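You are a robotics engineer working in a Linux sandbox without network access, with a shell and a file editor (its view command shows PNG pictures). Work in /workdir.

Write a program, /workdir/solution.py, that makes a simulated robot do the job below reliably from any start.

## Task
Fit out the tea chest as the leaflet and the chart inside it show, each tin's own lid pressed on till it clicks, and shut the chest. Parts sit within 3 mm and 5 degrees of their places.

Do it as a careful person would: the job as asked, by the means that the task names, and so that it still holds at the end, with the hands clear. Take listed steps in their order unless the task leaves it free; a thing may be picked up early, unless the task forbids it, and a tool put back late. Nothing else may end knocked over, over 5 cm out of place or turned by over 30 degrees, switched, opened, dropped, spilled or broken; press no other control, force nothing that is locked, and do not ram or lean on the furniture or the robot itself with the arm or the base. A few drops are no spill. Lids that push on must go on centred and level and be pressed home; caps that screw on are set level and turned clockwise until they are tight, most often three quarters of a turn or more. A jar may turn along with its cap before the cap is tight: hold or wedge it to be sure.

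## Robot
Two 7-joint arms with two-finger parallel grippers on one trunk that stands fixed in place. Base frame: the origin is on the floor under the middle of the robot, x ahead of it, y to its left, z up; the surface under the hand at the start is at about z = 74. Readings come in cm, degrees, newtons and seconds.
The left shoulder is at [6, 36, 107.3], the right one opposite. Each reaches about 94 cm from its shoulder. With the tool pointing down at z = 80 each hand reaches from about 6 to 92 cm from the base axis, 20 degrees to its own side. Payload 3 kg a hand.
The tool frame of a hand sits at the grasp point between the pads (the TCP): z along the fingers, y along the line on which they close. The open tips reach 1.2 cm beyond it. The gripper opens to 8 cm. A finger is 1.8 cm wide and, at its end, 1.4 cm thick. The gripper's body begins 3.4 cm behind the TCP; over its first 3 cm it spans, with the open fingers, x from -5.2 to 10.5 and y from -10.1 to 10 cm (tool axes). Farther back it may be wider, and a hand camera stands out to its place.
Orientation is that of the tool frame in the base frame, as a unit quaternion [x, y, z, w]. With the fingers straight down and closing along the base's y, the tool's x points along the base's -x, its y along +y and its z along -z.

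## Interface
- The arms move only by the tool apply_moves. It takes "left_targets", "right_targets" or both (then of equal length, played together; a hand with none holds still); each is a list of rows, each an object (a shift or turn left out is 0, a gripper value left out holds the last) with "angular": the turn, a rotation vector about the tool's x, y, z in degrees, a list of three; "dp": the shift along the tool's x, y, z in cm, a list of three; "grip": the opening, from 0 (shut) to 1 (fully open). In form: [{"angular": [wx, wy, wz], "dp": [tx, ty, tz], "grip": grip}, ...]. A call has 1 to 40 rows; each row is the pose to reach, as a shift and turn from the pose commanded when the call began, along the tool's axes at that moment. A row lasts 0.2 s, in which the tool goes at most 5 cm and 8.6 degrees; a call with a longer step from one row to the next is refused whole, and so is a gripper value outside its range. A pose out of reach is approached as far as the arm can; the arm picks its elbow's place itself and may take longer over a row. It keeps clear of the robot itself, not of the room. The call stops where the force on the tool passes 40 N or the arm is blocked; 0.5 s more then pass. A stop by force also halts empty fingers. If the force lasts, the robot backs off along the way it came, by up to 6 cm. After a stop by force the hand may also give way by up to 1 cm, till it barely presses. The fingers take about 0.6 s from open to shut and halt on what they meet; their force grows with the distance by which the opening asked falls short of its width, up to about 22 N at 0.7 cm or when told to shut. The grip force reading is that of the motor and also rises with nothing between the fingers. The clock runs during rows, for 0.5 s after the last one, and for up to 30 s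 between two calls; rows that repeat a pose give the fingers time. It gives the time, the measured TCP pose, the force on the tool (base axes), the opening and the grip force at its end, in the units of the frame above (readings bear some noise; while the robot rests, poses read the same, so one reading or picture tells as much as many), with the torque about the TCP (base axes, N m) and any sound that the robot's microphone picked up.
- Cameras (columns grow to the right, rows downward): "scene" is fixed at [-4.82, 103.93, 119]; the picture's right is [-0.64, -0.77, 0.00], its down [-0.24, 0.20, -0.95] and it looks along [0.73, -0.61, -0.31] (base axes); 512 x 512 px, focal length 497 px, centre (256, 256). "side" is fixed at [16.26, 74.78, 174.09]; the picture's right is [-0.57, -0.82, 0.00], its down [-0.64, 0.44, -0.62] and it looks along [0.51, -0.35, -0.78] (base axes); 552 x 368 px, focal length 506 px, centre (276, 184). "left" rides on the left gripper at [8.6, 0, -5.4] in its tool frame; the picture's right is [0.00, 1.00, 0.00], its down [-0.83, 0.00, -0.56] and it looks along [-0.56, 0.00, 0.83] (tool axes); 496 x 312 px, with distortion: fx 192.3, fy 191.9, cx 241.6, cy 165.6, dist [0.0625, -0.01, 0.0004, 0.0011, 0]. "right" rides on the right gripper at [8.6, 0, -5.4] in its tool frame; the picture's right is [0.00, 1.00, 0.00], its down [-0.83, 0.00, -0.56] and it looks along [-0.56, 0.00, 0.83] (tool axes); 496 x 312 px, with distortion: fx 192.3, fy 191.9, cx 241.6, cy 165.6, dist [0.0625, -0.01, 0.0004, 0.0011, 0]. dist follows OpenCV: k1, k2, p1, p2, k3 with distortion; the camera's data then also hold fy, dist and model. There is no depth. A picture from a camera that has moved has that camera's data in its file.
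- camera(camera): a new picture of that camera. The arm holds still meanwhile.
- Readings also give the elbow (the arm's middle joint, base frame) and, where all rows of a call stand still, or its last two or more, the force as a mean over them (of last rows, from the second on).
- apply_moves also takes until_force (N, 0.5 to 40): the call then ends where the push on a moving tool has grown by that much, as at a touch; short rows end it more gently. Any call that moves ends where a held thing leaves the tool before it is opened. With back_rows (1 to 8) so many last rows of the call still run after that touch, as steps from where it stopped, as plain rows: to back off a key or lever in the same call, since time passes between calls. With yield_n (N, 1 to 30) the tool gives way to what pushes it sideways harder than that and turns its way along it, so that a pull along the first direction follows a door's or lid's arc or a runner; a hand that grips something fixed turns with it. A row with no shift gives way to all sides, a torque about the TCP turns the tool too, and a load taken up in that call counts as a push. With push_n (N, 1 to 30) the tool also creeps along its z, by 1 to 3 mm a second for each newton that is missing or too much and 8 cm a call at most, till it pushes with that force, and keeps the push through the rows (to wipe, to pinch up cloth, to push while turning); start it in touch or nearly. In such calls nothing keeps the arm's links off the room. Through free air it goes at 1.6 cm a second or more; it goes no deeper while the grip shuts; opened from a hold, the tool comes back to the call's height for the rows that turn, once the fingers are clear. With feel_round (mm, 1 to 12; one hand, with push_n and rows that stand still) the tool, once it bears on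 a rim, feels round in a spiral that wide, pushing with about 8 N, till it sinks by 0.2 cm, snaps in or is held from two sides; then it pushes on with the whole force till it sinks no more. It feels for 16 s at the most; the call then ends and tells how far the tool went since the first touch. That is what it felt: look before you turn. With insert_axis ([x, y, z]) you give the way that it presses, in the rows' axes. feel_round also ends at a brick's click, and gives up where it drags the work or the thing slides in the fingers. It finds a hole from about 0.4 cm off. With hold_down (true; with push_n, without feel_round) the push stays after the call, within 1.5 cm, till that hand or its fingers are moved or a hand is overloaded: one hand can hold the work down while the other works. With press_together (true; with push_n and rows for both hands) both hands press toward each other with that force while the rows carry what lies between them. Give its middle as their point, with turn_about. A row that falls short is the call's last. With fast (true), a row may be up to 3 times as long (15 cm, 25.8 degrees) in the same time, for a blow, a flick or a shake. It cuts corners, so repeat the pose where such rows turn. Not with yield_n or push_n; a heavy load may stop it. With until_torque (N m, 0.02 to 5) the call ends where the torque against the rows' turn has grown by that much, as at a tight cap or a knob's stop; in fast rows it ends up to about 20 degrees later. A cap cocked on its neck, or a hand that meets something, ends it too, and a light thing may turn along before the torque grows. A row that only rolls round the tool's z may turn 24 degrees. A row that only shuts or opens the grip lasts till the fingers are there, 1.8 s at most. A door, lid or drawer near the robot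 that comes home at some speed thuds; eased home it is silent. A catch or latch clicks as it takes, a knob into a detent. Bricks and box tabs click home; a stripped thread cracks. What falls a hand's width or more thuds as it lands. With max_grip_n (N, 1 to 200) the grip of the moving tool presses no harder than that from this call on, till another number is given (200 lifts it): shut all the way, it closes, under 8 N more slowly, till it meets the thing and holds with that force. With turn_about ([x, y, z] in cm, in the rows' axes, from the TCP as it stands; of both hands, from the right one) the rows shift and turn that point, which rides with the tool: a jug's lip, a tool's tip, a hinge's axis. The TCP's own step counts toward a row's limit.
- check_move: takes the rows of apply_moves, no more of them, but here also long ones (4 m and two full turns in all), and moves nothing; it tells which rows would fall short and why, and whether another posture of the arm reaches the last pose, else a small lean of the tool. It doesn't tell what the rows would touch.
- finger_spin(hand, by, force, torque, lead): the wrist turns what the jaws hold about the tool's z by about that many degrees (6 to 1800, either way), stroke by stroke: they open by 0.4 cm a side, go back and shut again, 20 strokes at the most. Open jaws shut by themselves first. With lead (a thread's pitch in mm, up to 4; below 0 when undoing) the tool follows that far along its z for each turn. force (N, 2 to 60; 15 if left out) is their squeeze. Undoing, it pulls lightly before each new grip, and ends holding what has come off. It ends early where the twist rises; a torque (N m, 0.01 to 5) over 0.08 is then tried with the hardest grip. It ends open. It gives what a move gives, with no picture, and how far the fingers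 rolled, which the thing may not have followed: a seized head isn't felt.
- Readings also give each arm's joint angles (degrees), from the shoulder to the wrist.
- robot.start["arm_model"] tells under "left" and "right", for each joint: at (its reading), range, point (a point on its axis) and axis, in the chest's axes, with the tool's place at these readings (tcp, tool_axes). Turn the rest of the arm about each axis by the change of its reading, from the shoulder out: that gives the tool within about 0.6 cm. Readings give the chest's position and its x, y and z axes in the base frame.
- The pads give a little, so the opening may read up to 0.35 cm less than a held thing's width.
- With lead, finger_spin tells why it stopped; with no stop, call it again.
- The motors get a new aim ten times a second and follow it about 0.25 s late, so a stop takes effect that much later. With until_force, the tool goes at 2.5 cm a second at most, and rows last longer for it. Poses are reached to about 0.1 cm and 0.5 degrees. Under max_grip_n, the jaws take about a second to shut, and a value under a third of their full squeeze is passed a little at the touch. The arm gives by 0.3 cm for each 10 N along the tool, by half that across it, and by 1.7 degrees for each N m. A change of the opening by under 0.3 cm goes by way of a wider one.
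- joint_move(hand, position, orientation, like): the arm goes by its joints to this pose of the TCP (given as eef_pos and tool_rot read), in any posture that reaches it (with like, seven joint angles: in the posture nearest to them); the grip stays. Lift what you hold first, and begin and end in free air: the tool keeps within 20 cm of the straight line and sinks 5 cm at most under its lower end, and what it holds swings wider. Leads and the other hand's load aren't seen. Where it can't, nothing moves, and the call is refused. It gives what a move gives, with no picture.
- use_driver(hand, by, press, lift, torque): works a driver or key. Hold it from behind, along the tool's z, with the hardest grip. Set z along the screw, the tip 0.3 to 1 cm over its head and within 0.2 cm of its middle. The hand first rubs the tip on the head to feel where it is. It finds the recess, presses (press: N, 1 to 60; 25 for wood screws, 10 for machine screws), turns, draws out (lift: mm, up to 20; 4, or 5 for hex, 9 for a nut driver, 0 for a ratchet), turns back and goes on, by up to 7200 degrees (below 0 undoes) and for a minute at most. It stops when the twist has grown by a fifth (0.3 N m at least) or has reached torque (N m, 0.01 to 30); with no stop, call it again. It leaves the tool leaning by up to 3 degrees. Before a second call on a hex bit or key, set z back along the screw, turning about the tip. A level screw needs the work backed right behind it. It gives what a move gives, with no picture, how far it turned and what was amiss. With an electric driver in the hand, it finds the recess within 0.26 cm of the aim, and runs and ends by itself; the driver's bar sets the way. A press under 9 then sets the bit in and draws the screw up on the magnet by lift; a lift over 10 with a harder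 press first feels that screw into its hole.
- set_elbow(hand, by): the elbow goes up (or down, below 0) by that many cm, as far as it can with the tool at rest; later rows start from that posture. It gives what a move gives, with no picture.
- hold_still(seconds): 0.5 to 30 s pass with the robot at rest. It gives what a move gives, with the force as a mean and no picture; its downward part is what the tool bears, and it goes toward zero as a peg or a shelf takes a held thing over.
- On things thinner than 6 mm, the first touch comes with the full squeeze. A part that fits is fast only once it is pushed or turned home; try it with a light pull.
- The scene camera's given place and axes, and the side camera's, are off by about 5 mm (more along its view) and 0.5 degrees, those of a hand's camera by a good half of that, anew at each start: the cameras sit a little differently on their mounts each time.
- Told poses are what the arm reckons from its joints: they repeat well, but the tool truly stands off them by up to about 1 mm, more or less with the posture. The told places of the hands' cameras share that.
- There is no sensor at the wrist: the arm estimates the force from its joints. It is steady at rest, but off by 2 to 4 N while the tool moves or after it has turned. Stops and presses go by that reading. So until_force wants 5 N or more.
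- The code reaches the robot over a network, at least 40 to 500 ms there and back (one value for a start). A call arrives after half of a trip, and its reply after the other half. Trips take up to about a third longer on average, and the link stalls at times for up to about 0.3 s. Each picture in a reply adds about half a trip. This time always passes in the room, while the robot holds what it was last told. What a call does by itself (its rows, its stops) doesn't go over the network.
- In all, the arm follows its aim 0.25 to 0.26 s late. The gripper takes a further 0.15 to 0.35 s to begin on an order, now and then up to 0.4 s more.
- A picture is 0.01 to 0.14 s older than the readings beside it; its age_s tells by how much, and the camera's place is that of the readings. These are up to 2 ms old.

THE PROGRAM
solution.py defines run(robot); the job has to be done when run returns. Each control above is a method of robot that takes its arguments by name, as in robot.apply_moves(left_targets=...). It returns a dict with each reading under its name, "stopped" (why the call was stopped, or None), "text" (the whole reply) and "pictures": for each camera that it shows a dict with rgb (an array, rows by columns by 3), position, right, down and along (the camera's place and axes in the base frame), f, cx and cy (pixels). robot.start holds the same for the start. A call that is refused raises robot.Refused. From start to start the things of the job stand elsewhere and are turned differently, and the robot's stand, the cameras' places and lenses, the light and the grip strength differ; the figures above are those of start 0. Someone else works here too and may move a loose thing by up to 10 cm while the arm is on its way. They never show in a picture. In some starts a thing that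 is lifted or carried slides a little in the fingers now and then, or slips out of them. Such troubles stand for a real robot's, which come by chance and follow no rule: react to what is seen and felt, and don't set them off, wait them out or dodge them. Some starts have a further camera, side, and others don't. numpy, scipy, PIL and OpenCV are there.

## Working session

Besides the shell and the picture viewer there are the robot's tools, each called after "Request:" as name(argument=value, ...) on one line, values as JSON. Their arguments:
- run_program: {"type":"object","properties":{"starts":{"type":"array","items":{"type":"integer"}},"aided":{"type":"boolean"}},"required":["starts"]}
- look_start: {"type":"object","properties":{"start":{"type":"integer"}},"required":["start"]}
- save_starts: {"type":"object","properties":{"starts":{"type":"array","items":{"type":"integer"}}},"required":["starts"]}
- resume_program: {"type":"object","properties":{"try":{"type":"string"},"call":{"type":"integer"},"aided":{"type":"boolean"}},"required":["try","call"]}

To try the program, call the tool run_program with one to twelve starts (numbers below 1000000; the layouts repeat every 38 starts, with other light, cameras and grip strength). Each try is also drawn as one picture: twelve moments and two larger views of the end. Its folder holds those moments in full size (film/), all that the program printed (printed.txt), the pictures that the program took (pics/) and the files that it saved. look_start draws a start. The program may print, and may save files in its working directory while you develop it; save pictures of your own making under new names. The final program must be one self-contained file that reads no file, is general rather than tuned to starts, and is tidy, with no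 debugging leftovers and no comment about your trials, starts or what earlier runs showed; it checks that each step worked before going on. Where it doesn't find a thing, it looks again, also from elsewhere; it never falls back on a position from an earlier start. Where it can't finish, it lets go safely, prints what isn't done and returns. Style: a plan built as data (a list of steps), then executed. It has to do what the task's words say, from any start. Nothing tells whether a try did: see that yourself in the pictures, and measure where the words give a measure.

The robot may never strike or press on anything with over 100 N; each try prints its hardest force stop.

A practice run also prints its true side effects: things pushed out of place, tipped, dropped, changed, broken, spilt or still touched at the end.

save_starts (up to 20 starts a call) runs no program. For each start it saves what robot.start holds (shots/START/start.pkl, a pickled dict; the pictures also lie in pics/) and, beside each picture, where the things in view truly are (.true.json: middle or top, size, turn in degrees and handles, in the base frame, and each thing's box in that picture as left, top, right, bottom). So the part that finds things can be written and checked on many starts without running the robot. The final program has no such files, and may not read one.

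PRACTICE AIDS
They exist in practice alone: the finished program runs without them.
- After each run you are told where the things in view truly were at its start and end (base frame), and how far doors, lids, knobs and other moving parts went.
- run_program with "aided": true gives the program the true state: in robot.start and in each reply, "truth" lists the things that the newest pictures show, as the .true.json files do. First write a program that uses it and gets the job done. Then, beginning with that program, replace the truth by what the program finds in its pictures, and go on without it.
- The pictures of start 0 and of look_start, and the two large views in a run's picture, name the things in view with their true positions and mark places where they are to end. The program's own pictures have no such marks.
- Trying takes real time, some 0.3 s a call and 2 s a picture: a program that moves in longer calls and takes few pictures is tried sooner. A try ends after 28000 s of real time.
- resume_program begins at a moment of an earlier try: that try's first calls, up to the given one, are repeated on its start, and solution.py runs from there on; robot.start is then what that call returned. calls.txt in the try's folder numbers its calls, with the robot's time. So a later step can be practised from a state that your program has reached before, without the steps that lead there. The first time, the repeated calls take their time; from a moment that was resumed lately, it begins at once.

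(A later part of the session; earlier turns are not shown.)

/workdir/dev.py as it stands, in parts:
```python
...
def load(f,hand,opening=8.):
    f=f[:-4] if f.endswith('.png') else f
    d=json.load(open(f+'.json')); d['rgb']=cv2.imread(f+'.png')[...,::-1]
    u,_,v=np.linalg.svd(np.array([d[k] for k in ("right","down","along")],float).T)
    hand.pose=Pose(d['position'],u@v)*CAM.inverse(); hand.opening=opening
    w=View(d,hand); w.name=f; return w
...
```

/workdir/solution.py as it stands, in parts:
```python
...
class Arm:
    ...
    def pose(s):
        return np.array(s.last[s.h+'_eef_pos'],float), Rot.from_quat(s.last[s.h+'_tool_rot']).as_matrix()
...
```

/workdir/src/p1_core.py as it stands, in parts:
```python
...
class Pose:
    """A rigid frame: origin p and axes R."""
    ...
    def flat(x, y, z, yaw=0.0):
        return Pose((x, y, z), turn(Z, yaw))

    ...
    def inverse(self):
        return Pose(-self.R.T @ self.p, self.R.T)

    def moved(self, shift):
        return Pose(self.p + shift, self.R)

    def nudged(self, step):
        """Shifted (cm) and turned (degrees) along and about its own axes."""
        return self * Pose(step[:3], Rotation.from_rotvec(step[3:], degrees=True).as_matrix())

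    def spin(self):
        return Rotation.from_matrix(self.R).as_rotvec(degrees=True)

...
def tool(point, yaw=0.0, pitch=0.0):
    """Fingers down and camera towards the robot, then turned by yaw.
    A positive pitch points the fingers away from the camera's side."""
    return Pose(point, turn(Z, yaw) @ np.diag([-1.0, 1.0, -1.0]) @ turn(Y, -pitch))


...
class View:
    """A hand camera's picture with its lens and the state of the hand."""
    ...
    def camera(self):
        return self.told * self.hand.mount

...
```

View /workdir/tmp/a.png

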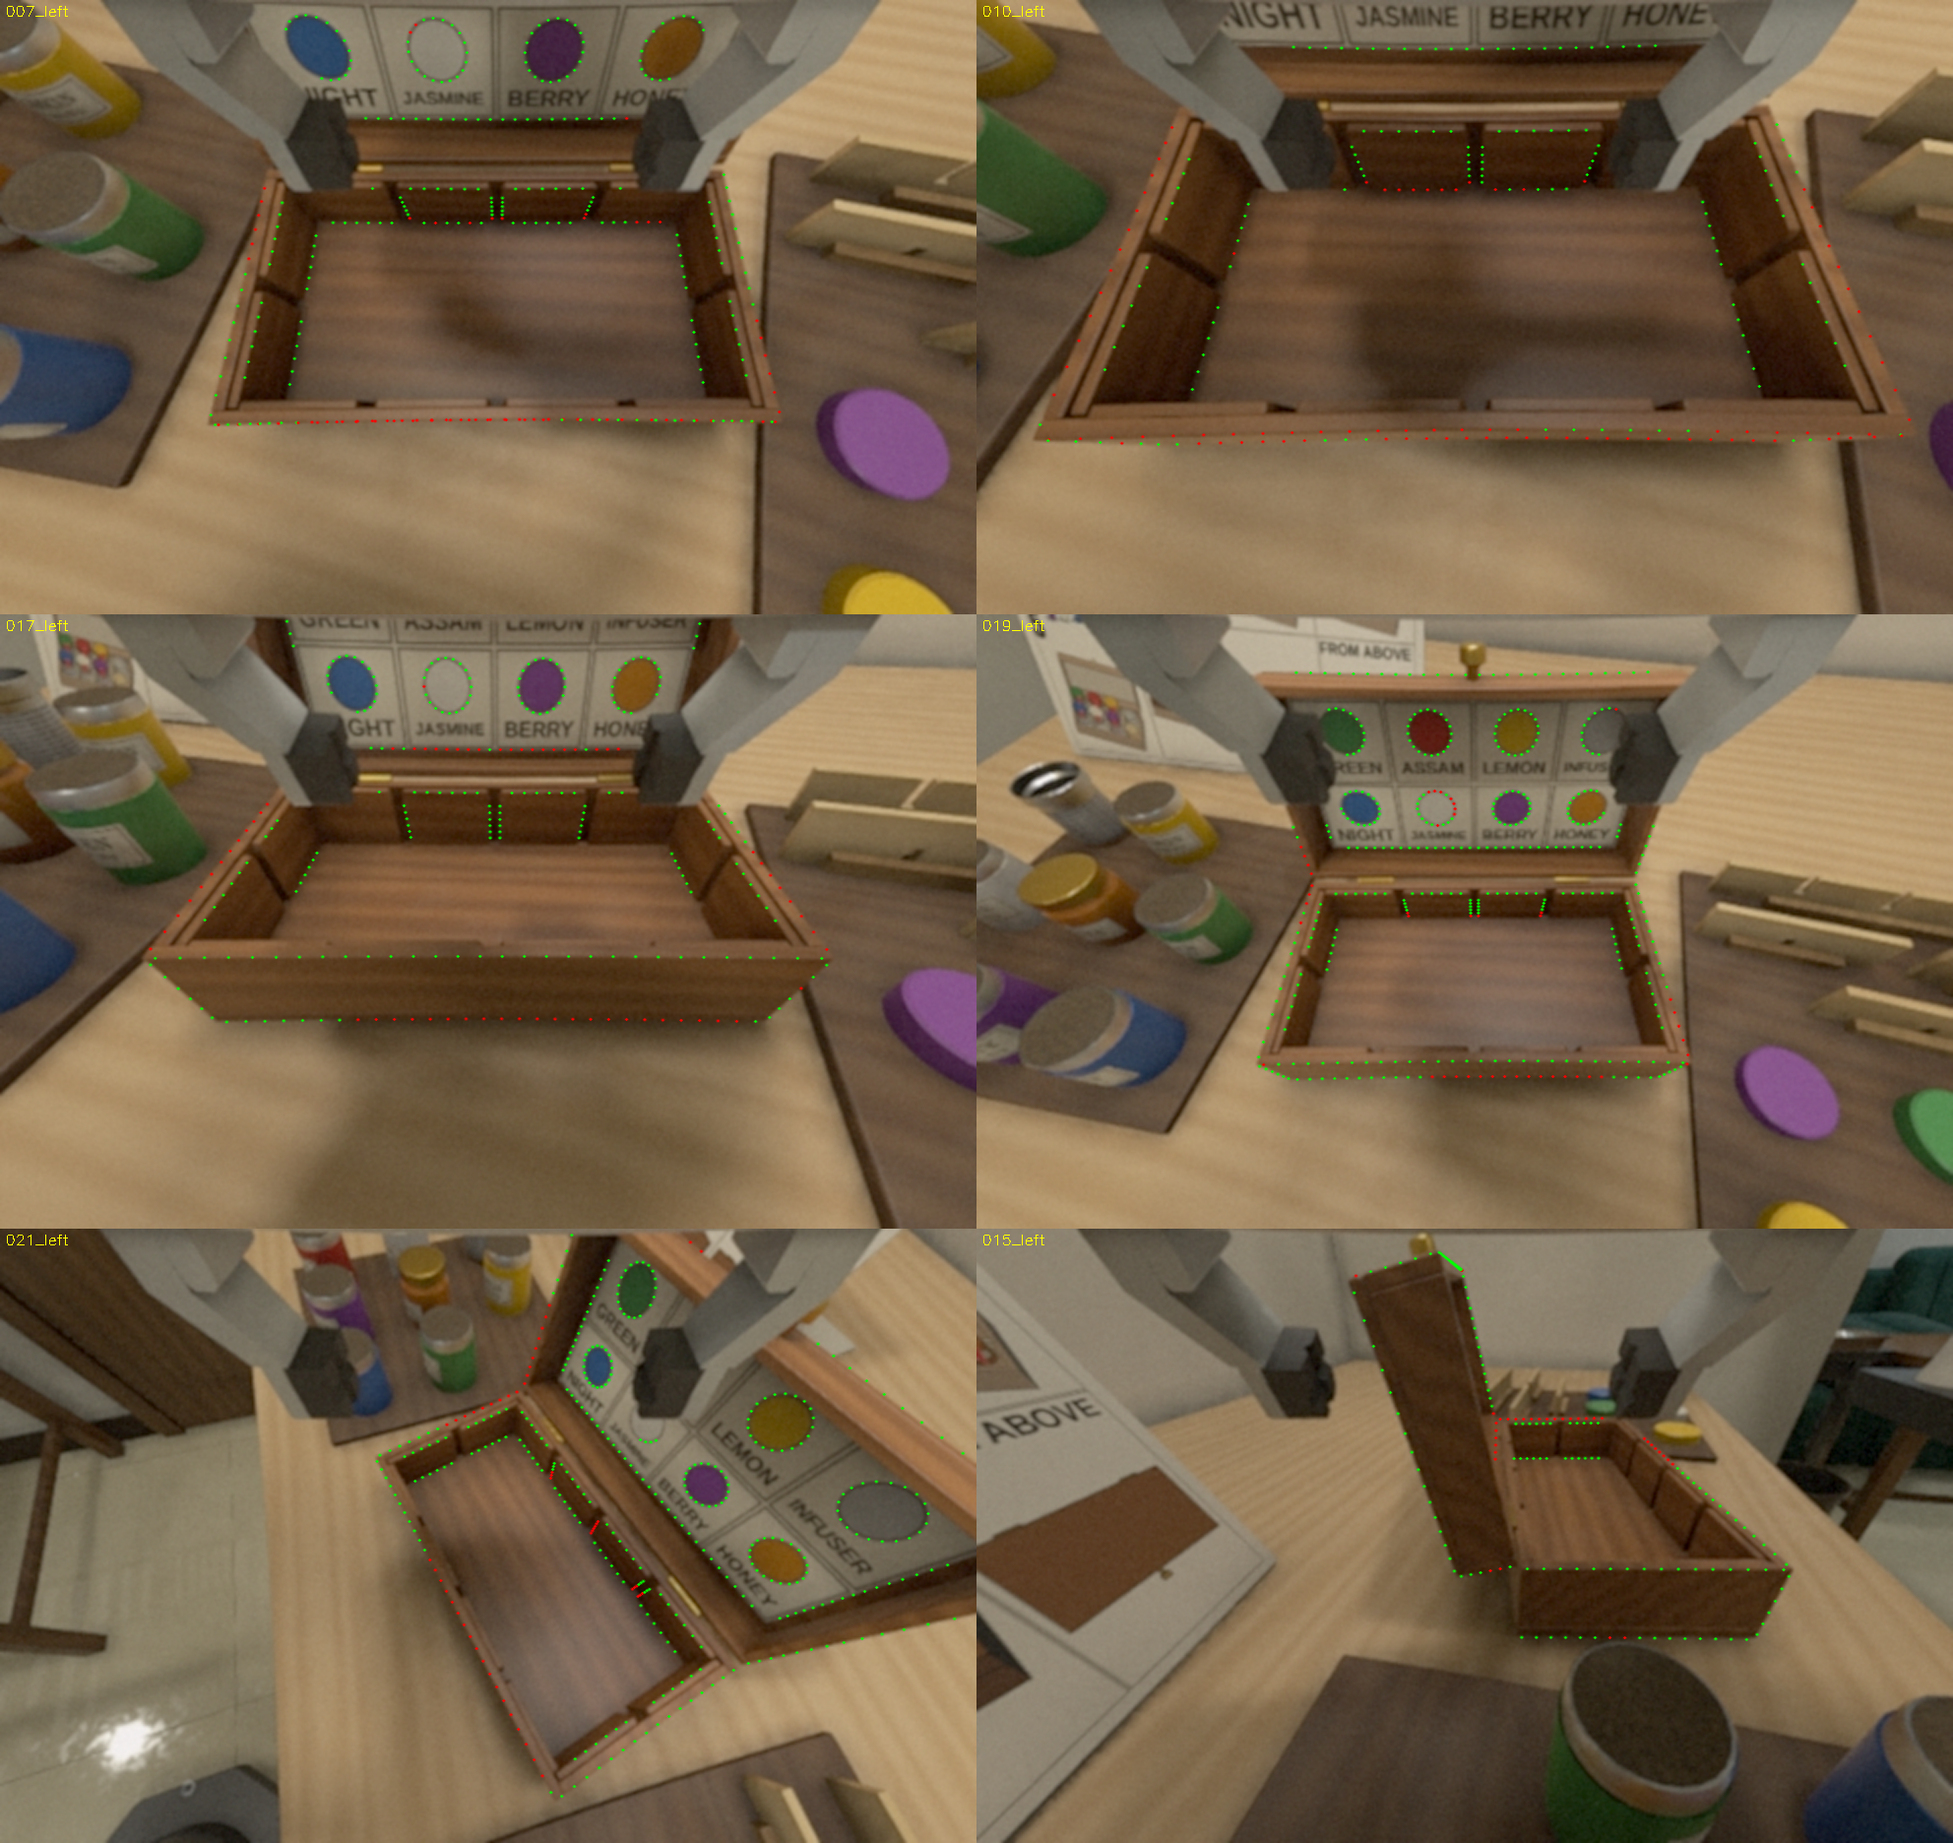

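```bash
cd /workdir; cat mont.py; python mont.py tmp/a.png 3 1.3 1 shots/{1,4,7,12,17,21,26,30,35}/pics/000_right.png; ls runs/003_start0/pics runs/004_start0/pics runs/006_start0/pics | grep -v json | tr '\n' ' '
```

```text
import sys, cv2, numpy as np
# mont.py out cols scale rot180 files...
out=sys.argv[1]; cols=int(sys.argv[2]); s=float(sys.argv[3]); rot=int(sys.argv[4]); fs=sys.argv[5:]
ims=[]
for f in fs:
    im=cv2.imread(f)
    if rot and ('left' in f or 'right' in f): im=cv2.rotate(im,cv2.ROTATE_180)
    im=cv2.resize(im,None,fx=s,fy=s,interpolation=cv2.INTER_CUBIC if s>1 else cv2.INTER_AREA)
    im=(255*(im/255.)**0.8).astype('uint8')
    cv2.putText(im,f.split('/')[-1][:-4],(5,16),0,0.5,(0,255,255),1)
    ims.append(im)
H=max(i.shape[0] for i in ims); W=max(i.shape[1] for i in ims)
ims=[cv2.copyMakeBorder(i,0,H-i.shape[0],0,W-i.shape[1],0) for i in ims]
while len(ims)%cols: ims.append(np.zeros_like(ims[0]))
cv2.imwrite(out,np.vstack([np.hstack(ims[i:i+cols]) for i in range(0,len(ims),cols)]))
runs/003_start0/pics: 000_left.png 000_right.png 000_scene.png 000_side.png 002_left.png 004_left.png 007_left.png 009_left.png 013_left.png 016_left.png 018_left.png 019_scene.png 020_side.png 024_right.png 026_right.png 028_right.png 029_scene.png 030_side.png  runs/004_start0/pics: 000_left.png 000_right.png 000_scene.png 000_side.png 004_left.png 006_left.png 008_left.png 012_left.png 015_left.png 022_right.png 026_right.png 028_right.png 031_right.png 032_left.png 034_right.png 035_left.png 041_right.png 043_right.png 047_right.png  runs/006_start0/pics: 000_left.png 000_right.png 000_scene.png 000_side.png 009_right.png 012_right.png 015_right.png 016_side.png 020_side.png 022_left.png 030_left.png 036_left.png 037_side.png 045_right.png 046_left.png 048_right.png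 049_left.png 052_right.png 053_left.png 059_left.png 060_right.png 
```

View /workdir/tmp/a.png

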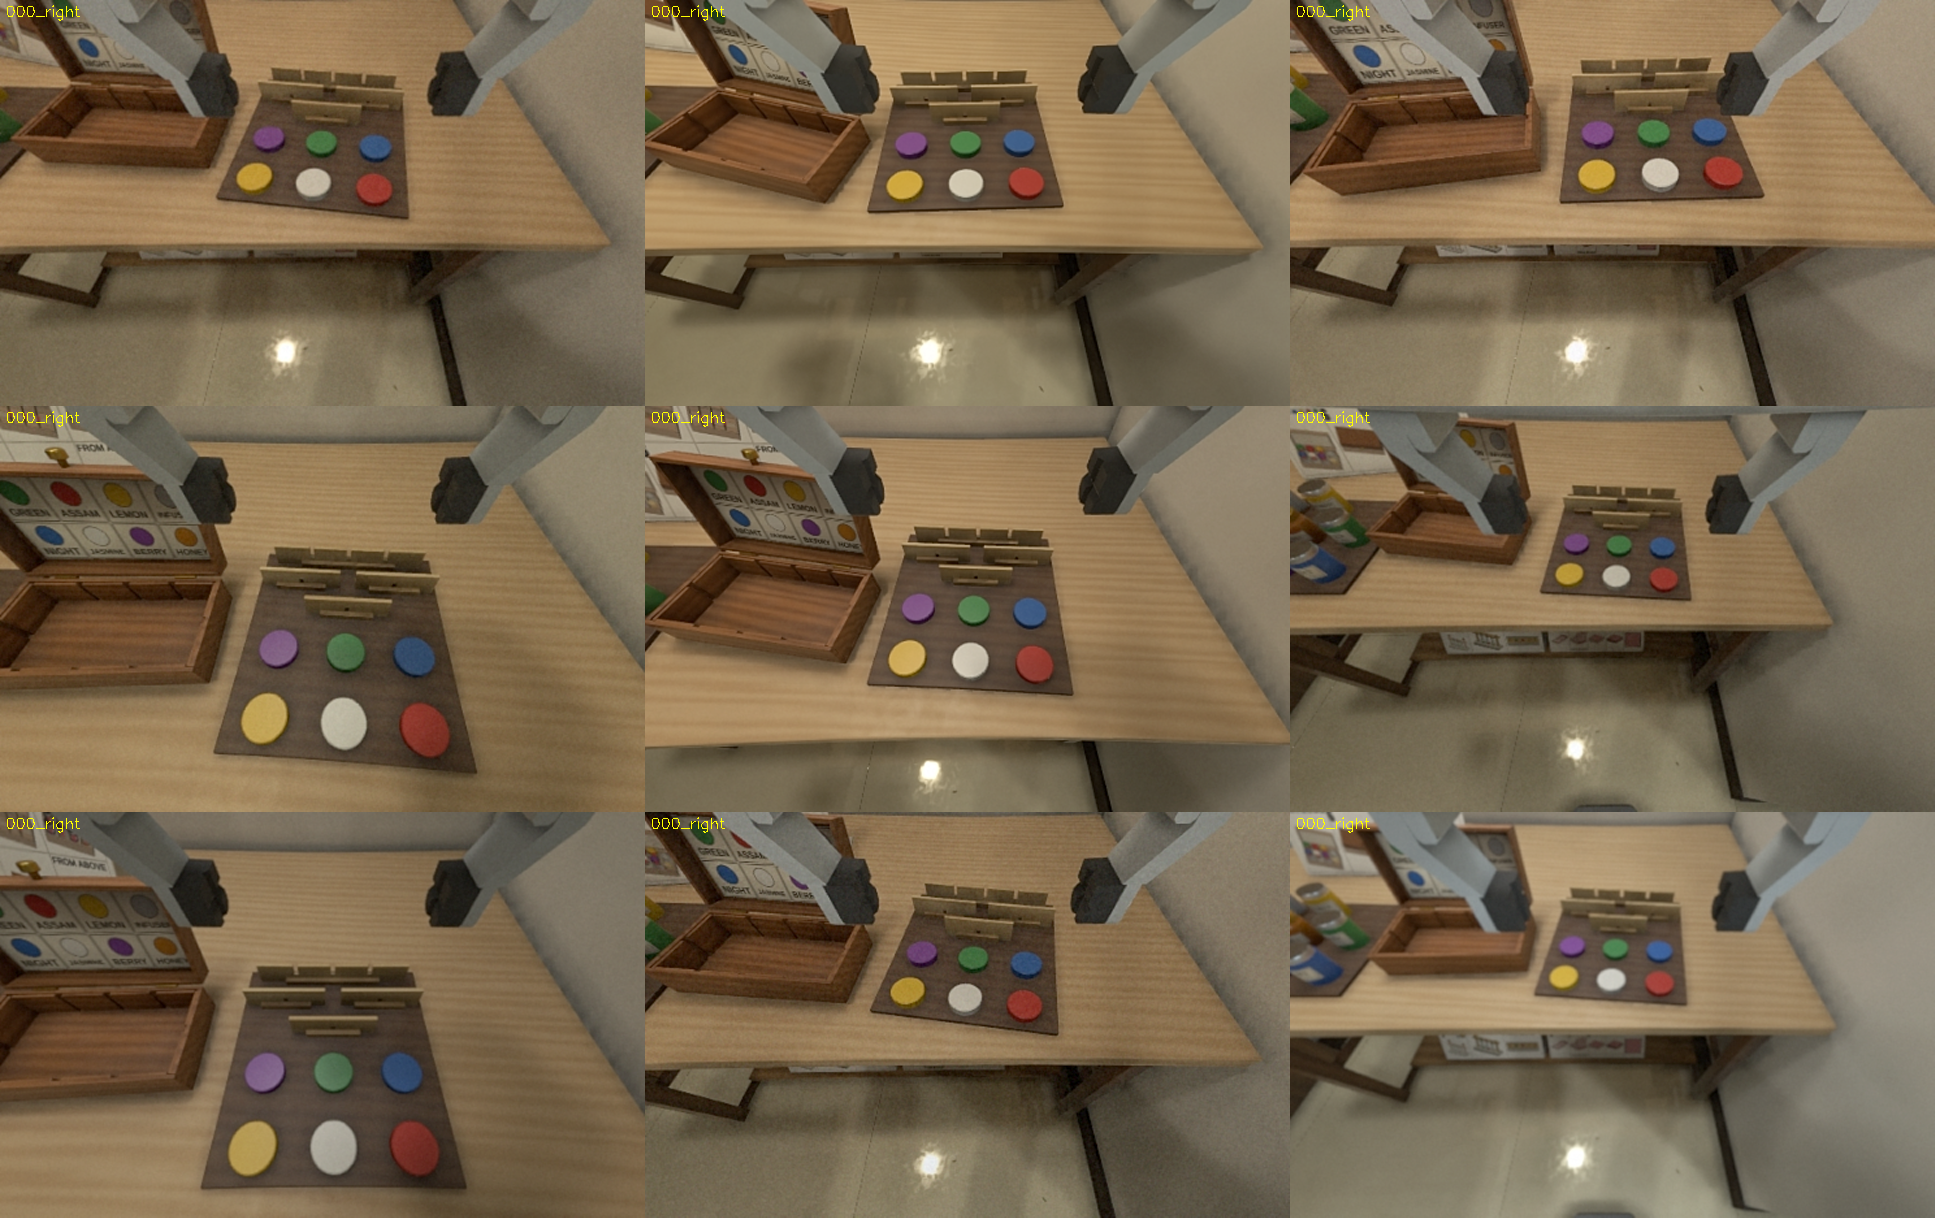

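```bash
cd /workdir; python - <<'E'
import json,numpy as np,pickle
def things(s): return json.load(open(f'shots/{s}/pics/000_scene.true.json'))['things']
print(json.dumps(things(0)[0])); print([t['name'] for t in things(0)])
for s in range(0,38,3):
    T=things(s); D=[t for t in T if 'divider' in t['name']]
    if len(D)<4: print(s,len(D)); continue
    c=np.array([d['centre'][:2] for d in D]); u=c[1]-c[2]; u/=np.linalg.norm(u); n=np.array([u[1],-u[0]])
    st=pickle.load(open(f'shots/{s}/start.pkl','rb'))
    print(s,[d['yaw'] for d in D],[((p-c[0])@n).round(1).item() for p in c[1:]],[((p-c[0])@u).round(1).item() for p in c[1:]],st['left_eef_pos'],st['right_eef_pos'],st['chest position'] if 'chest position' in st else '')
print(st.keys())
E
```

```text
{"name": "tea chest", "centre": [74.0, 27.5, 76.7], "size": [26.2, 13.8, 5.4], "yaw": -77.0, "tilt": 0, "foot_top_z": [74.0, 79.4], "box": [231, 253, 342, 319]}
['tea chest', 'long divider', 'short divider', 'short divider', 'short divider', 'green tea tin', 'red tea tin', 'yellow tea tin', 'blue tea tin', 'white tea tin', 'purple tea tin', 'tea infuser', 'small honey jar', 'green tin lid', 'red tin lid', 'yellow tin lid']
0 [-92.0, -92.0, -92.0, -92.0] [-5.0, -5.0, -10.0] [7.5, -7.5, -0.0] [25.95, 72.93, 108.76] [60.11, -3.09, 103.89] [0.02, 0.01, 107.29]
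3 [-83.0, -83.0, -83.0, -83.0] [-5.0, -5.0, -10.1] [7.6, -7.5, 0.0] [53.78, 41.69, 109.68] [48.34, -4.15, 100.79] [-0.0, -0.01, 107.31]
6 [-90.0, -90.0, -90.0, -90.0] [-5.0, -5.0, -10.0] [7.5, -7.5, 0.0] [50.02, 37.46, 107.47] [40.82, -4.3, 109.93] [-0.01, 0.03, 107.3]
9 [-91.0, -91.0, -91.0, -91.0] [-5.1, -5.1, -10.0] [7.6, -7.4, 0.1] [25.35, 73.25, 102.53] [47.95, -7.26, 101.19] [0.01, -0.0, 107.31]
12 [-93.0, -93.0, -93.0, -93.0] [-5.0, -5.0, -10.0] [7.5, -7.5, 0.1] [50.32, 41.15, 105.72] [66.45, -1.71, 103.22] [-0.02, -0.01, 107.29]
15 [-97.0, -97.0, -97.0, -97.0] [-4.9, -4.9, -10.0] [7.6, -7.4, 0.0] [25.67, 73.08, 103.77] [53.47, -0.94, 104.85] [-0.01, 0.0, 107.31]
18 [-91.0, -91.0, -91.0, -91.0] [-5.0, -5.0, -10.0] [7.5, -7.5, 0.1] [48.83, 38.64, 107.3] [54.15, -1.8, 106.96] [0.01, 0.01, 107.29]
21 [-94.0, -94.0, -94.0, -94.0] [-4.9, -4.9, -9.9] [7.5, -7.5, 0.0] [44.86, 43.03, 107.23] [40.73, -4.96, 107.92] [0.0, 0.01, 107.3]
24 [-91.0, -91.0, -91.0, -91.0] [-5.1, -5.1, -10.0] [7.5, -7.5, -0.0] [25.97, 72.95, 100.69] [48.36, -3.51, 104.14] [-0.01, 0.01, 107.28]
27 [-89.0, -89.0, -89.0, -89.0] [-5.1, -5.1, -10.0] [7.5, -7.5, -0.0] [43.68, 35.14, 107.58] [59.41, -1.33, 104.53] [0.0, 0.0, 107.3]
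30 [-98.0, -98.0, -98.0, -98.0] [-4.9, -4.9, -10.0] [7.5, -7.5, -0.1] [25.55, 73.17, 102.49] [48.37, -3.92, 102.56] [-0.02, -0.0, 107.3]
33 [-94.0, -94.0, -94.0, -94.0] [-5.0, -5.0, -10.0] [7.5, -7.5, 0.0] [46.21, 46.17, 106.2] [55.48, -1.41, 101.37] [-0.03, -0.01, 107.3]
36 [-92.0, -92.0, -92.0, -92.0] [-5.0, -5.0, -10.0] [7.5, -7.5, 0.1] [48.55, 41.53, 109.15] [55.92, -3.45, 99.23] [0.01, 0.01, 107.31]
dict_keys(['stopped', 'text', 'time_s', 'left_eef_pos', 'left_tool_rot', 'left_wrist_force', 'left_torque', 'left_grip_width', 'left_grip_force', 'left_joint angles', 'left_elbow', 'right_eef_pos', 'right_tool_rot', 'right_wrist_force', 'right_torque', 'right_grip_width', 'right_grip_force', 'right_joint angles', 'right_elbow', 'chest position', 'chest axes', 'pictures', 'arm_model'])
```

```bash
cd /workdir; cat > src/p2_hand.py <<'E'
# ---------------------------------------------------------------------- hands

class Hand:
    """One arm with its gripper and camera."""

    def __init__(self, robot, side):
        self.robot, self.side, self.mount = robot, side, Pose()
        self.shoulder = np.add(robot.start["chest position"], (6, 36 if side == "left" else -36, 0))
        self.read(robot.start)

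    def read(self, reply):
        self.pose = Pose(reply[f"{self.side}_eef_pos"],
                         Rotation.from_quat(reply[f"{self.side}_tool_rot"]).as_matrix())
        self.opening = reply[f"{self.side}_grip_width"]
        self.force = np.array(reply[f"{self.side}_wrist_force"], float)
        self.stopped, self.text = reply["stopped"], reply["text"]

    def play(self, rows, **options):
        self.read(self.robot.apply_moves(**{f"{self.side}_targets": rows}, **options))
        return not self.stopped

    def move(self, *goals, opening=None, step=4.0, **options):
        """Goes through the goals in straight lines, step cm a row. Tells whether it got through."""
        poses = [self.pose]
        for goal in goals:
            start = poses[-1]
            way = start.inverse() * goal
            n = int(max(np.linalg.norm(way.p) / step, np.linalg.norm(way.spin()) / (2 * step))) + 1
            poses += [start.nudged(np.r_[way.p, way.spin()] * (i + 1) / n) for i in range(n)]
        grip = {} if opening is None else {"grip": opening / 8}
        for first in range(1, len(poses), 40):
            ways = [self.pose.inverse() * pose for pose in poses[first:first + 40]]
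            if not self.play([{"dp": w.p.tolist(), "angular": w.spin().tolist(), **grip} for w in ways], **options):
                return False
        return True

    def settle(self, goal):
        """Takes out what a move has left of its way."""
        for _ in range(3):
            miss = self.pose.inverse() * goal
            if np.linalg.norm(miss.p) < 0.04 and np.linalg.norm(miss.spin()) < 0.25:
                break
            self.move(goal, step=1.0)

    def grip(self, opening, **options):
        self.play([{"grip": opening / 8}], **options)

    def look(self):
        return View(self.robot.camera(camera=self.side)["pictures"][self.side], self)

    def spare_reach(self, pose):
        """How much farther (cm) the arm could stretch at this pose."""
        wrist = pose((0, 0, -20.7)) - self.shoulder
        along = wrist @ pose.R[:, 2]
        return 71.2 - np.hypot(along, np.sqrt(wrist @ wrist - along ** 2) - 8.8)
E
cat > /tmp/tail.py <<'E'
def run(robot):
    L,R=Hand(robot,'left'),Hand(robot,'right')
    T=robot.start['truth']
    R.move(tool((40,-18,105)))
    for y in (58,40,22,4):
        L.move(tool((62,y,103),0,-8)); L.look(); print(L.stopped,L.pose.p)
    c=[t for t in T if t['name']=='tea chest'][0]
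    C=Pose.flat(c['centre'][0],c['centre'][1],74,c['yaw']+90)
    for p,yaw,pitch in (((-6,-4,20),45,0),((-8,0,19),0,-10),((-8,0,11),0,20),((-5,5,16),-45,5),((-5,3,14),-90,0)):
        L.move(C*tool(p,yaw,pitch)); L.look(); print(L.stopped,L.pose.p)
    L.move(L.pose.moved(Z*8))
    for t in T:
        if t['name'] in ('blue tea tin','white tea tin','tea infuser','small honey jar','yellow tea tin'):
            for h in (12,5):
                g=tool((t['centre'][0],t['centre'][1],81+h),35,16); g=g.moved(-g.R[:,2]*h*0)
                L.move(g); L.look(); print(t['name'],L.stopped,L.pose.p,L.spare_reach(g))
            L.move(L.pose.moved(Z*7))
    L.move(tool((58,50,100)),tool((58,10,100)))
    for t in T:
        if t['name'] in ('green tin lid','yellow tin lid'):
            for h in (12,4):
                g=tool((t['centre'][0],t['centre'][1],76.5+h),-35,15)
                L.move(g); L.look(); print(t['name'],L.stopped,L.pose.p,L.spare_reach(g))
            L.move(L.pose.moved(Z*7))
    d=[t for t in T if 'divider' in t['name']][3]['centre']
    for p,yaw,pitch in (((d[0]-3,d[1],92),0,0),((d[0]-3,d[1]+4,88),-45,10)):
        g=tool(p,yaw,pitch); L.move(g); L.look(); print(L.stopped,L.pose.p,L.spare_reach(g))
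E
cat > mk.sh <<'E'
#!/bin/bash
# mk.sh tail.py : builds solution.py from the parts and a tail
cd /workdir; python - "$@" <<'P'
import glob,sys
fs=sorted(glob.glob('src/p*.py'))+sys.argv[1:]
open('solution.py','w').write('\n\n'.join(open(f).read() for f in fs))
P
E
chmod +x mk.sh; ./mk.sh /tmp/tail.py
```

```text
(no output)
```

Request:
run_program(starts=[0,3,15,30,35], aided=true)

```text
start 0: the program ran to its end; ended at 75 s after 60 calls; force stops 0; side effects: none; picture: runs/007_start0/film.png
truly, at the start (base frame, cm): tea chest middle [74.0, 27.5, 76.7], turned -77.0 degrees; long divider middle [87.5, -3.9, 76.9], turned -92.0 degrees; short divider middle [82.8, 3.8, 76.9], turned -92.0 degrees; short divider middle [82.3, -11.2, 76.9], turned -92.0 degrees; short divider middle [77.5, -3.6, 76.9], turned -92.0 degrees; green tea tin middle [73.1, 49.5, 78.0], turned -102.0 degrees; red tea tin middle [63.6, 66.4, 78.0], turned -88.0 degrees; yellow tea tin middle [81.9, 58.3, 78.0], turned -74.0 degrees; blue tea tin middle [64.1, 49.2, 78.0], turned -102.0 degrees; white tea tin middle [72.6, 66.6, 78.0], turned -88.0 degrees; purple tea tin middle [63.9, 57.8, 78.0], turned -74.0 degrees; tea infuser middle [81.6, 66.9, 78.2], turned -178.0 degrees; small honey jar middle [72.9, 58.0, 78.1], turned -88.0 degrees; green tin lid middle [70.8, -3.3, 75.6], turned 178.0 degrees; red tin lid middle [61.9, -12.2, 75.6], turned 178.0 degrees; yellow tin lid middle [62.6, 6.2, 75.6], turned 178.0 degrees
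truly, at the end (base frame, cm): tea chest middle [74.0, 27.5, 76.7], turned -77.0 degrees; long divider middle [87.5, -3.9, 76.9], turned -92.0 degrees; short divider middle [82.8, 3.8, 76.9], turned -92.0 degrees; short divider middle [82.3, -11.2, 76.9], turned -92.0 degrees; short divider middle [77.5, -3.6, 76.9], turned -92.0 degrees; green tea tin middle [73.1, 49.5, 78.0], turned -102.0 degrees; red tea tin middle [63.6, 66.4, 78.0], turned -88.0 degrees; yellow tea tin middle [81.9, 58.3, 78.0], turned -74.0 degrees; blue tea tin middle [64.1, 49.2, 78.0], turned -102.0 degrees; white tea tin middle [72.6, 66.6, 78.0], turned -88.0 degrees; purple tea tin middle [63.9, 57.8, 78.0], turned -74.0 degrees; tea infuser middle [81.6, 66.9, 78.2], turned -178.0 degrees; small honey jar middle [72.9, 58.0, 78.1], turned -88.0 degrees; green tin lid middle [70.8, -3.3, 75.6], turned 178.0 degrees; red tin lid middle [61.9, -12.2, 75.6], turned 178.0 degrees; yellow tin lid middle [62.6, 6.2, 75.6], turned 178.0 degrees
None [ 62.02  57.98 103.  ]
None [ 61.96  39.99 103.02]
None [ 62.02  22.06 103.08]
None [ 61.81   3.97 103.08]
None [69.17 22.13 93.95]
None [66.15 25.67 92.91]
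None [66.23 25.67 85.09]
None [67.94 31.23 90.  ]
None [68.49 29.41 87.93]
yellow tea tin None [81.86 58.32 93.15] 5.912301479824805
yellow tea tin None [81.88 58.28 86.03] 5.894929899718264
blue tea tin None [64.04 49.19 92.96] 25.272260203811598
blue tea tin None [64.15 49.23 86.01] 25.258728816805082
white tea tin None [72.63 66.6  93.12] 11.918527067497607
white tea tin None [72.67 66.58 85.94] 11.886823288301372
tea infuser None [81.66 66.98 93.02] 3.5054774399557687
tea infuser None [81.6  66.87 86.01] 3.4802517178445953
small honey jar None [72.83 57.96 92.96] 14.634816062742239
small honey jar None [72.99 58.05 85.97] 14.611493312288083
green tin lid None [70.69 -3.46 88.66] 9.26349998240655
green tin lid None [70.85 -3.25 80.48] 8.61247539699444
yellow tin lid None [62.66  6.16 88.47] 21.053482744114106
yellow tin lid None [62.55  6.22 80.5 ] 20.254316099219423
None [74.57 -3.58 91.95] 0.6817274112531919
None [74.51  0.37 87.99] 6.1130273100035595

start 3: the program ran to its end; ended at 57 s after 60 calls; force stops 0; side effects: none; picture: runs/007_start3/film.png
truly, at the start (base frame, cm): tea chest middle [69.2, 28.5, 76.7], turned -90.0 degrees; long divider middle [87.0, -2.6, 76.9], turned -83.0 degrees; short divider middle [81.1, 4.3, 76.9], turned -83.0 degrees; short divider middle [82.9, -10.6, 76.9], turned -83.0 degrees; short divider middle [77.0, -3.8, 76.9], turned -83.0 degrees; green tea tin middle [73.0, 49.4, 78.0], turned -104.0 degrees; red tea tin middle [64.0, 66.6, 78.0], turned -90.0 degrees; yellow tea tin middle [82.0, 58.0, 78.0], turned -76.0 degrees; blue tea tin middle [64.0, 49.4, 78.0], turned -104.0 degrees; white tea tin middle [73.0, 66.6, 78.0], turned -90.0 degrees; purple tea tin middle [64.0, 58.0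, 78.0], turned -76.0 degrees; tea infuser middle [82.0, 66.6, 78.2], turned 180.0 degrees; small honey jar middle [73.0, 58.0, 78.1], turned -90.0 degrees; green tin lid middle [70.4, -4.6, 75.6], turned -173.0 degrees; red tin lid middle [62.9, -14.8, 75.6], turned -173.0 degrees; yellow tin lid middle [60.8, 3.5, 75.6], turned -173.0 degrees
truly, at the end (base frame, cm): tea chest middle [69.2, 28.5, 76.7], turned -90.0 degrees; long divider middle [87.0, -2.6, 76.9], turned -83.0 degrees; short divider middle [81.1, 4.3, 76.9], turned -83.0 degrees; short divider middle [82.9, -10.6, 76.9], turned -83.0 degrees; short divider middle [77.0, -3.8, 76.9], turned -83.0 degrees; green tea tin middle [73.0, 49.4, 78.0], turned -104.0 degrees; red tea tin middle [64.0, 66.6, 78.0], turned -90.0 degrees; yellow tea tin middle [82.0, 58.0, 78.0], turned -76.0 degrees; blue tea tin middle [64.0, 49.4, 78.0], turned -104.0 degrees; white tea tin middle [73.0, 66.6, 78.0], turned -90.0 degrees; purple tea tin middle [64.0, 58.0, 78.0], turned -76.0 degrees; tea infuser middle [82.0, 66.6, 78.2], turned 180.0 degrees; small honey jar middle [73.0, 58.0, 78.1], turned -90.0 degrees; green tin lid middle [70.4, -4.6, 75.6], turned -173.0 degrees; red tin lid middle [62.9, -14.8, 75.6], turned -173.0 degrees; yellow tin lid middle [60.8, 3.5, 75.6], turned -173.0 degrees
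None [ 61.95  58.05 103.03]
None [ 61.99  40.   102.93]
None [ 62.04  22.02 103.09]
None [ 61.95   4.07 103.12]
None [63.32 24.31 93.96]
None [61.19 28.64 92.95]
None [61.23 28.42 85.13]
None [64.17 33.5  89.94]
None [64.2  31.53 87.98]
yellow tea tin None [82.03 57.96 93.04] 5.869800681170162
yellow tea tin None [81.97 58.08 85.99] 5.850685433404848
blue tea tin None [63.96 49.35 92.92] 25.31086127374506
blue tea tin None [64.01 49.44 86.16] 25.29360047576219
white tea tin None [73.08 66.55 93.02] 11.527924655868397
white tea tin None [73.02 66.68 86.04] 11.494215566093509
tea infuser None [82.01 66.66 93.08] 3.216617622686485
tea infuser None [82.04 66.56 86.  ] 3.189785022482127
small honey jar None [73.01 57.96 92.95] 14.515548184520398
small honey jar None [72.95 58.06 85.9 ] 14.489832326498764
green tin lid None [70.51 -4.48 88.62] 8.917926158218748
green tin lid None [70.43 -4.67 80.53] 8.267579398146047
yellow tin lid None [60.74  3.45 88.6 ] 21.323756802316034
yellow tin lid None [60.88  3.5  80.45] 20.514795687113434
None [74.02 -3.83 91.98] 1.00668515381615
None [74.05  0.19 88.11] 6.459898853825493

start 15: the program ran to its end; ended at 59 s after 60 calls; force stops 0; side effects: none; picture: runs/007_start15/film.png
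truly, at the start (base frame, cm): tea chest middle [69.0, 29.1, 76.7], turned -86.0 degrees; long divider middle [87.8, -6.5, 76.9], turned -97.0 degrees; short divider middle [83.8, 1.6, 76.9], turned -97.0 degrees; short divider middle [82.0, -13.3, 76.9], turned -97.0 degrees; short divider middle [77.9, -5.3, 76.9], turned -97.0 degrees; green tea tin middle [73.0, 49.4, 78.0], turned -104.0 degrees; red tea tin middle [64.0, 66.6, 78.0], turned -90.0 degrees; yellow tea tin middle [82.0, 58.0, 78.0], turned -76.0 degrees; blue tea tin middle [64.0, 49.4, 78.0], turned -104.0 degrees; white tea tin middle [73.0, 66.6, 78.0], turned -90.0 degrees; purple tea tin middle [64.0, 58.0, 78.0], turned -76.0 degrees; tea infuser middle [82.0, 66.6, 78.2], turned 180.0 degrees; small honey jar middle [73.0, 58.0, 78.1], turned -90.0 degrees; green tin lid middle [71.3, -4.5, 75.6], turned 173.0 degrees; red tin lid middle [61.6, -12.6, 75.6], turned 173.0 degrees; yellow tin lid middle [63.8, 5.7, 75.6], turned 173.0 degrees
truly, at the end (base frame, cm): tea chest middle [69.0, 29.1, 76.7], turned -86.0 degrees; long divider middle [87.8, -6.5, 76.9], turned -97.0 degrees; short divider middle [83.8, 1.6, 76.9], turned -97.0 degrees; short divider middle [82.0, -13.3, 76.9], turned -97.0 degrees; short divider middle [77.9, -5.3, 76.9], turned -97.0 degrees; green tea tin middle [73.0, 49.4, 78.0], turned -104.0 degrees; red tea tin middle [64.0, 66.6, 78.0], turned -90.0 degrees; yellow tea tin middle [82.0, 58.0, 78.0], turned -76.0 degrees; blue tea tin middle [64.0, 49.4, 78.0], turned -104.0 degrees; white tea tin middle [73.0, 66.6, 78.0], turned -90.0 degrees; purple tea tin middle [64.0, 58.0, 78.0], turned -76.0 degrees; tea infuser middle [82.0, 66.6, 78.2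], turned 180.0 degrees; small honey jar middle [73.0, 58.0, 78.1], turned -90.0 degrees; green tin lid middle [71.3, -4.5, 75.6], turned 173.0 degrees; red tin lid middle [61.6, -12.6, 75.6], turned 173.0 degrees; yellow tin lid middle [63.8, 5.7, 75.6], turned 173.0 degrees
None [ 61.98  58.03 102.95]
None [ 61.88  40.01 103.07]
None [ 62.1   21.94 102.89]
None [ 62.01   4.09 103.15]
None [63.3  24.61 94.04]
None [61.01 28.59 92.95]
None [61.02 28.53 85.02]
None [63.66 33.7  89.97]
None [63.79 31.78 87.98]
yellow tea tin None [82.11 57.96 93.11] 5.8627074625808575
yellow tea tin None [81.99 58.05 86.08] 5.843609985162459
blue tea tin None [63.93 49.56 93.05] 25.30296406718724
blue tea tin None [64.05 49.33 85.99] 25.285740338874632
white tea tin None [73.13 66.48 93.1 ] 11.522810227039443
white tea tin None [72.93 66.69 85.96] 11.4891154764154
tea infuser None [82.06 66.57 93.06] 3.210886688966042
tea infuser None [81.99 66.58 86.  ] 3.184067193702859
small honey jar None [73.01 57.99 93.13] 14.508891068041585
small honey jar None [73.01 57.98 85.99] 14.483197138994804
green tin lid None [71.27 -4.64 88.53] 8.192223827016306
green tin lid None [71.36 -4.5  80.51] 7.549428532269317
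yellow tin lid None [63.79  5.71 88.54] 19.735286975168584
yellow tin lid None [63.76  5.72 80.52] 18.953326650935445
None [74.9  -5.3  92.08] -0.5412866812266515
None [74.98 -1.34 87.93] 4.95793702789004

start 30: the program ran to its end; ended at 61 s after 60 calls; force stops 0; side effects: none; picture: runs/007_start30/film.png
truly, at the start (base frame, cm): tea chest middle [70.3, 29.1, 76.7], turned -95.0 degrees; long divider middle [87.2, -6.0, 76.9], turned -98.0 degrees; short divider middle [83.4, 2.1, 76.9], turned -98.0 degrees; short divider middle [81.2, -12.7, 76.9], turned -98.0 degrees; short divider middle [77.3, -4.6, 76.9], turned -98.0 degrees; green tea tin middle [73.0, 49.4, 78.0], turned -104.0 degrees; red tea tin middle [64.0, 66.6, 78.0], turned -90.0 degrees; yellow tea tin middle [82.0, 58.0, 78.0], turned -76.0 degrees; blue tea tin middle [64.0, 49.4, 78.0], turned -104.0 degrees; white tea tin middle [73.0, 66.6, 78.0], turned -90.0 degrees; purple tea tin middle [64.0, 58.0, 78.0], turned -76.0 degrees; tea infuser middle [82.0, 66.6, 78.2], turned 180.0 degrees; small honey jar middle [73.0, 58.0, 78.1], turned -90.0 degrees; green tin lid middle [70.7, -3.6, 75.6], turned 172.0 degrees; red tin lid middle [60.8, -11.5, 75.6], turned 172.0 degrees; yellow tin lid middle [63.5, 6.8, 75.6], turned 172.0 degrees
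truly, at the end (base frame, cm): tea chest middle [70.3, 29.1, 76.7], turned -95.0 degrees; long divider middle [87.2, -6.0, 76.9], turned -98.0 degrees; short divider middle [83.4, 2.1, 76.9], turned -98.0 degrees; short divider middle [81.2, -12.7, 76.9], turned -98.0 degrees; short divider middle [77.3, -4.6, 76.9], turned -98.0 degrees; green tea tin middle [73.0, 49.4, 78.0], turned -104.0 degrees; red tea tin middle [64.0, 66.6, 78.0], turned -90.0 degrees; yellow tea tin middle [82.0, 58.0, 78.0], turned -76.0 degrees; blue tea tin middle [64.0, 49.4, 78.0], turned -104.0 degrees; white tea tin middle [73.0, 66.6, 78.0], turned -90.0 degrees; purple tea tin middle [64.0, 58.0, 78.0], turned -76.0 degrees; tea infuser middle [82.0, 66.6, 78.2], turned 180.0 degrees; small honey jar middle [73.0, 58.0, 78.1], turned -90.0 degrees; green tin lid middle [70.7, -3.6, 75.6], turned 172.0 degrees; red tin lid middle [60.8, -11.5, 75.6], turned 172.0 degrees; yellow tin lid middle [63.5, 6.8, 75.6], turned 172.0 degrees
None [ 62.03  57.99 102.99]
None [ 61.92  39.95 102.92]
None [ 62.04  22.1  103.03]
None [ 62.02   3.93 103.09]
None [64.   25.59 93.87]
None [62.36 29.76 92.99]
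None [62.32 29.86 85.03]
None [65.8  34.52 89.98]
None [65.6  32.54 87.97]
yellow tea tin None [82.06 57.87 93.03] 5.852545363627456
yellow tea tin None [81.96 58.04 86.01] 5.834523773573565
blue tea tin None [63.88 49.46 93.08] 25.292435265237017
blue tea tin None [64.04 49.31 86.  ] 25.276741899907783
white tea tin None [73.09 66.57 93.02] 11.513132167925228
white tea tin None [73.   66.65 86.06] 11.480618031647126
tea infuser None [81.97 66.63 93.1 ] 3.201088308016324
tea infuser None [82.1  66.59 85.99] 3.175304142446464
small honey jar None [73.12 57.94 93.02] 14.498756230327743
small honey jar None [73.06 57.99 86.  ] 14.474303937326368
green tin lid None [70.55 -3.69 88.6 ] 9.164851109725419
green tin lid None [70.86 -3.63 80.52] 8.513488636246073
yellow tin lid None [63.41  6.74 88.49] 20.488484429488743
yellow tin lid None [63.53  6.84 80.57] 19.69745454562412
None [74.24 -4.68 91.96] 0.3208432034007984
None [74.32 -0.75 88.06] 5.804962781889813

start 35: the program ran to its end; ended at 76 s after 60 calls; force stops 0; side effects: none; picture: runs/007_start35/film.png
truly, at the start (base frame, cm): tea chest middle [72.1, 26.6, 76.7], turned -87.0 degrees; long divider middle [87.6, -6.0, 76.9], turned -95.0 degrees; short divider middle [83.2, 1.9, 76.9], turned -95.0 degrees; short divider middle [82.0, -13.0, 76.9], turned -95.0 degrees; short divider middle [77.6, -5.1, 76.9], turned -95.0 degrees; green tea tin middle [73.0, 49.4, 78.0], turned -104.0 degrees; red tea tin middle [64.0, 66.6, 78.0], turned -90.0 degrees; yellow tea tin middle [82.0, 58.0, 78.0], turned -76.0 degrees; blue tea tin middle [64.0, 49.4, 78.0], turned -104.0 degrees; white tea tin middle [73.0, 66.6, 78.0], turned -90.0 degrees; purple tea tin middle [64.0, 58.0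, 78.0], turned -76.0 degrees; tea infuser middle [82.0, 66.6, 78.2], turned 180.0 degrees; small honey jar middle [73.0, 58.0, 78.1], turned -90.0 degrees; green tin lid middle [70.9, -4.6, 75.6], turned 175.0 degrees; red tin lid middle [61.6, -13.1, 75.6], turned 175.0 degrees; yellow tin lid middle [63.1, 5.3, 75.6], turned 175.0 degrees
truly, at the end (base frame, cm): tea chest middle [72.1, 26.6, 76.7], turned -87.0 degrees; long divider middle [87.6, -6.0, 76.9], turned -95.0 degrees; short divider middle [83.2, 1.9, 76.9], turned -95.0 degrees; short divider middle [82.0, -13.0, 76.9], turned -95.0 degrees; short divider middle [77.6, -5.1, 76.9], turned -95.0 degrees; green tea tin middle [73.0, 49.4, 78.0], turned -104.0 degrees; red tea tin middle [64.0, 66.6, 78.0], turned -90.0 degrees; yellow tea tin middle [82.0, 58.0, 78.0], turned -76.0 degrees; blue tea tin middle [64.0, 49.4, 78.0], turned -104.0 degrees; white tea tin middle [73.0, 66.6, 78.0], turned -90.0 degrees; purple tea tin middle [64.0, 58.0, 78.0], turned -76.0 degrees; tea infuser middle [82.0, 66.6, 78.2], turned 180.0 degrees; small honey jar middle [73.0, 58.0, 78.1], turned -90.0 degrees; green tin lid middle [70.9, -4.6, 75.6], turned 175.0 degrees; red tin lid middle [61.6, -13.1, 75.6], turned 175.0 degrees; yellow tin lid middle [63.1, 5.3, 75.6], turned 175.0 degrees
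None [ 61.93  58.08 102.94]
None [ 62.08  40.09 102.91]
None [ 61.97  21.93 103.09]
None [ 62.13   3.98 103.16]
None [66.27 22.2  93.93]
None [64.1  26.25 93.07]
None [64.13 26.22 84.93]
None [66.79 31.35 90.11]
None [67.01 29.34 87.9 ]
yellow tea tin None [82.1  57.96 93.  ] 5.859638972640326
yellow tea tin None [81.99 58.05 86.02] 5.84159973328579
blue tea tin None [63.93 49.54 92.92] 25.300332804393925
blue tea tin None [64.01 49.37 86.11] 25.284602646807834
white tea tin None [73.03 66.44 93.06] 11.518247341473355
white tea tin None [73.01 66.7  86.06] 11.485718968126683
tea infuser None [81.92 66.64 93.06] 3.2068198212550527
tea infuser None [82.1 66.6 86. ] 3.181022639705958
small honey jar None [72.96 57.92 92.98] 14.505413858530076
small honey jar None [73.1  57.94 86.07] 14.480939787622297
green tin lid None [70.87 -4.67 88.51] 8.485337203377313
green tin lid None [70.99 -4.65 80.44] 7.840757577212372
yellow tin lid None [63.14  5.31 88.41] 20.177286078186803
yellow tin lid None [63.15  5.37 80.58] 19.38962289355566
None [74.53 -5.18 91.98] -0.177805070840094
None [74.65 -1.03 88.11] 5.3212104547885986
```

```bash
cd /workdir; python mont.py tmp/a.png 4 1 1 $(ls runs/007_start35/pics/*_left.png | tail -n +2 | head -24)
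```

```text
(no output)
```

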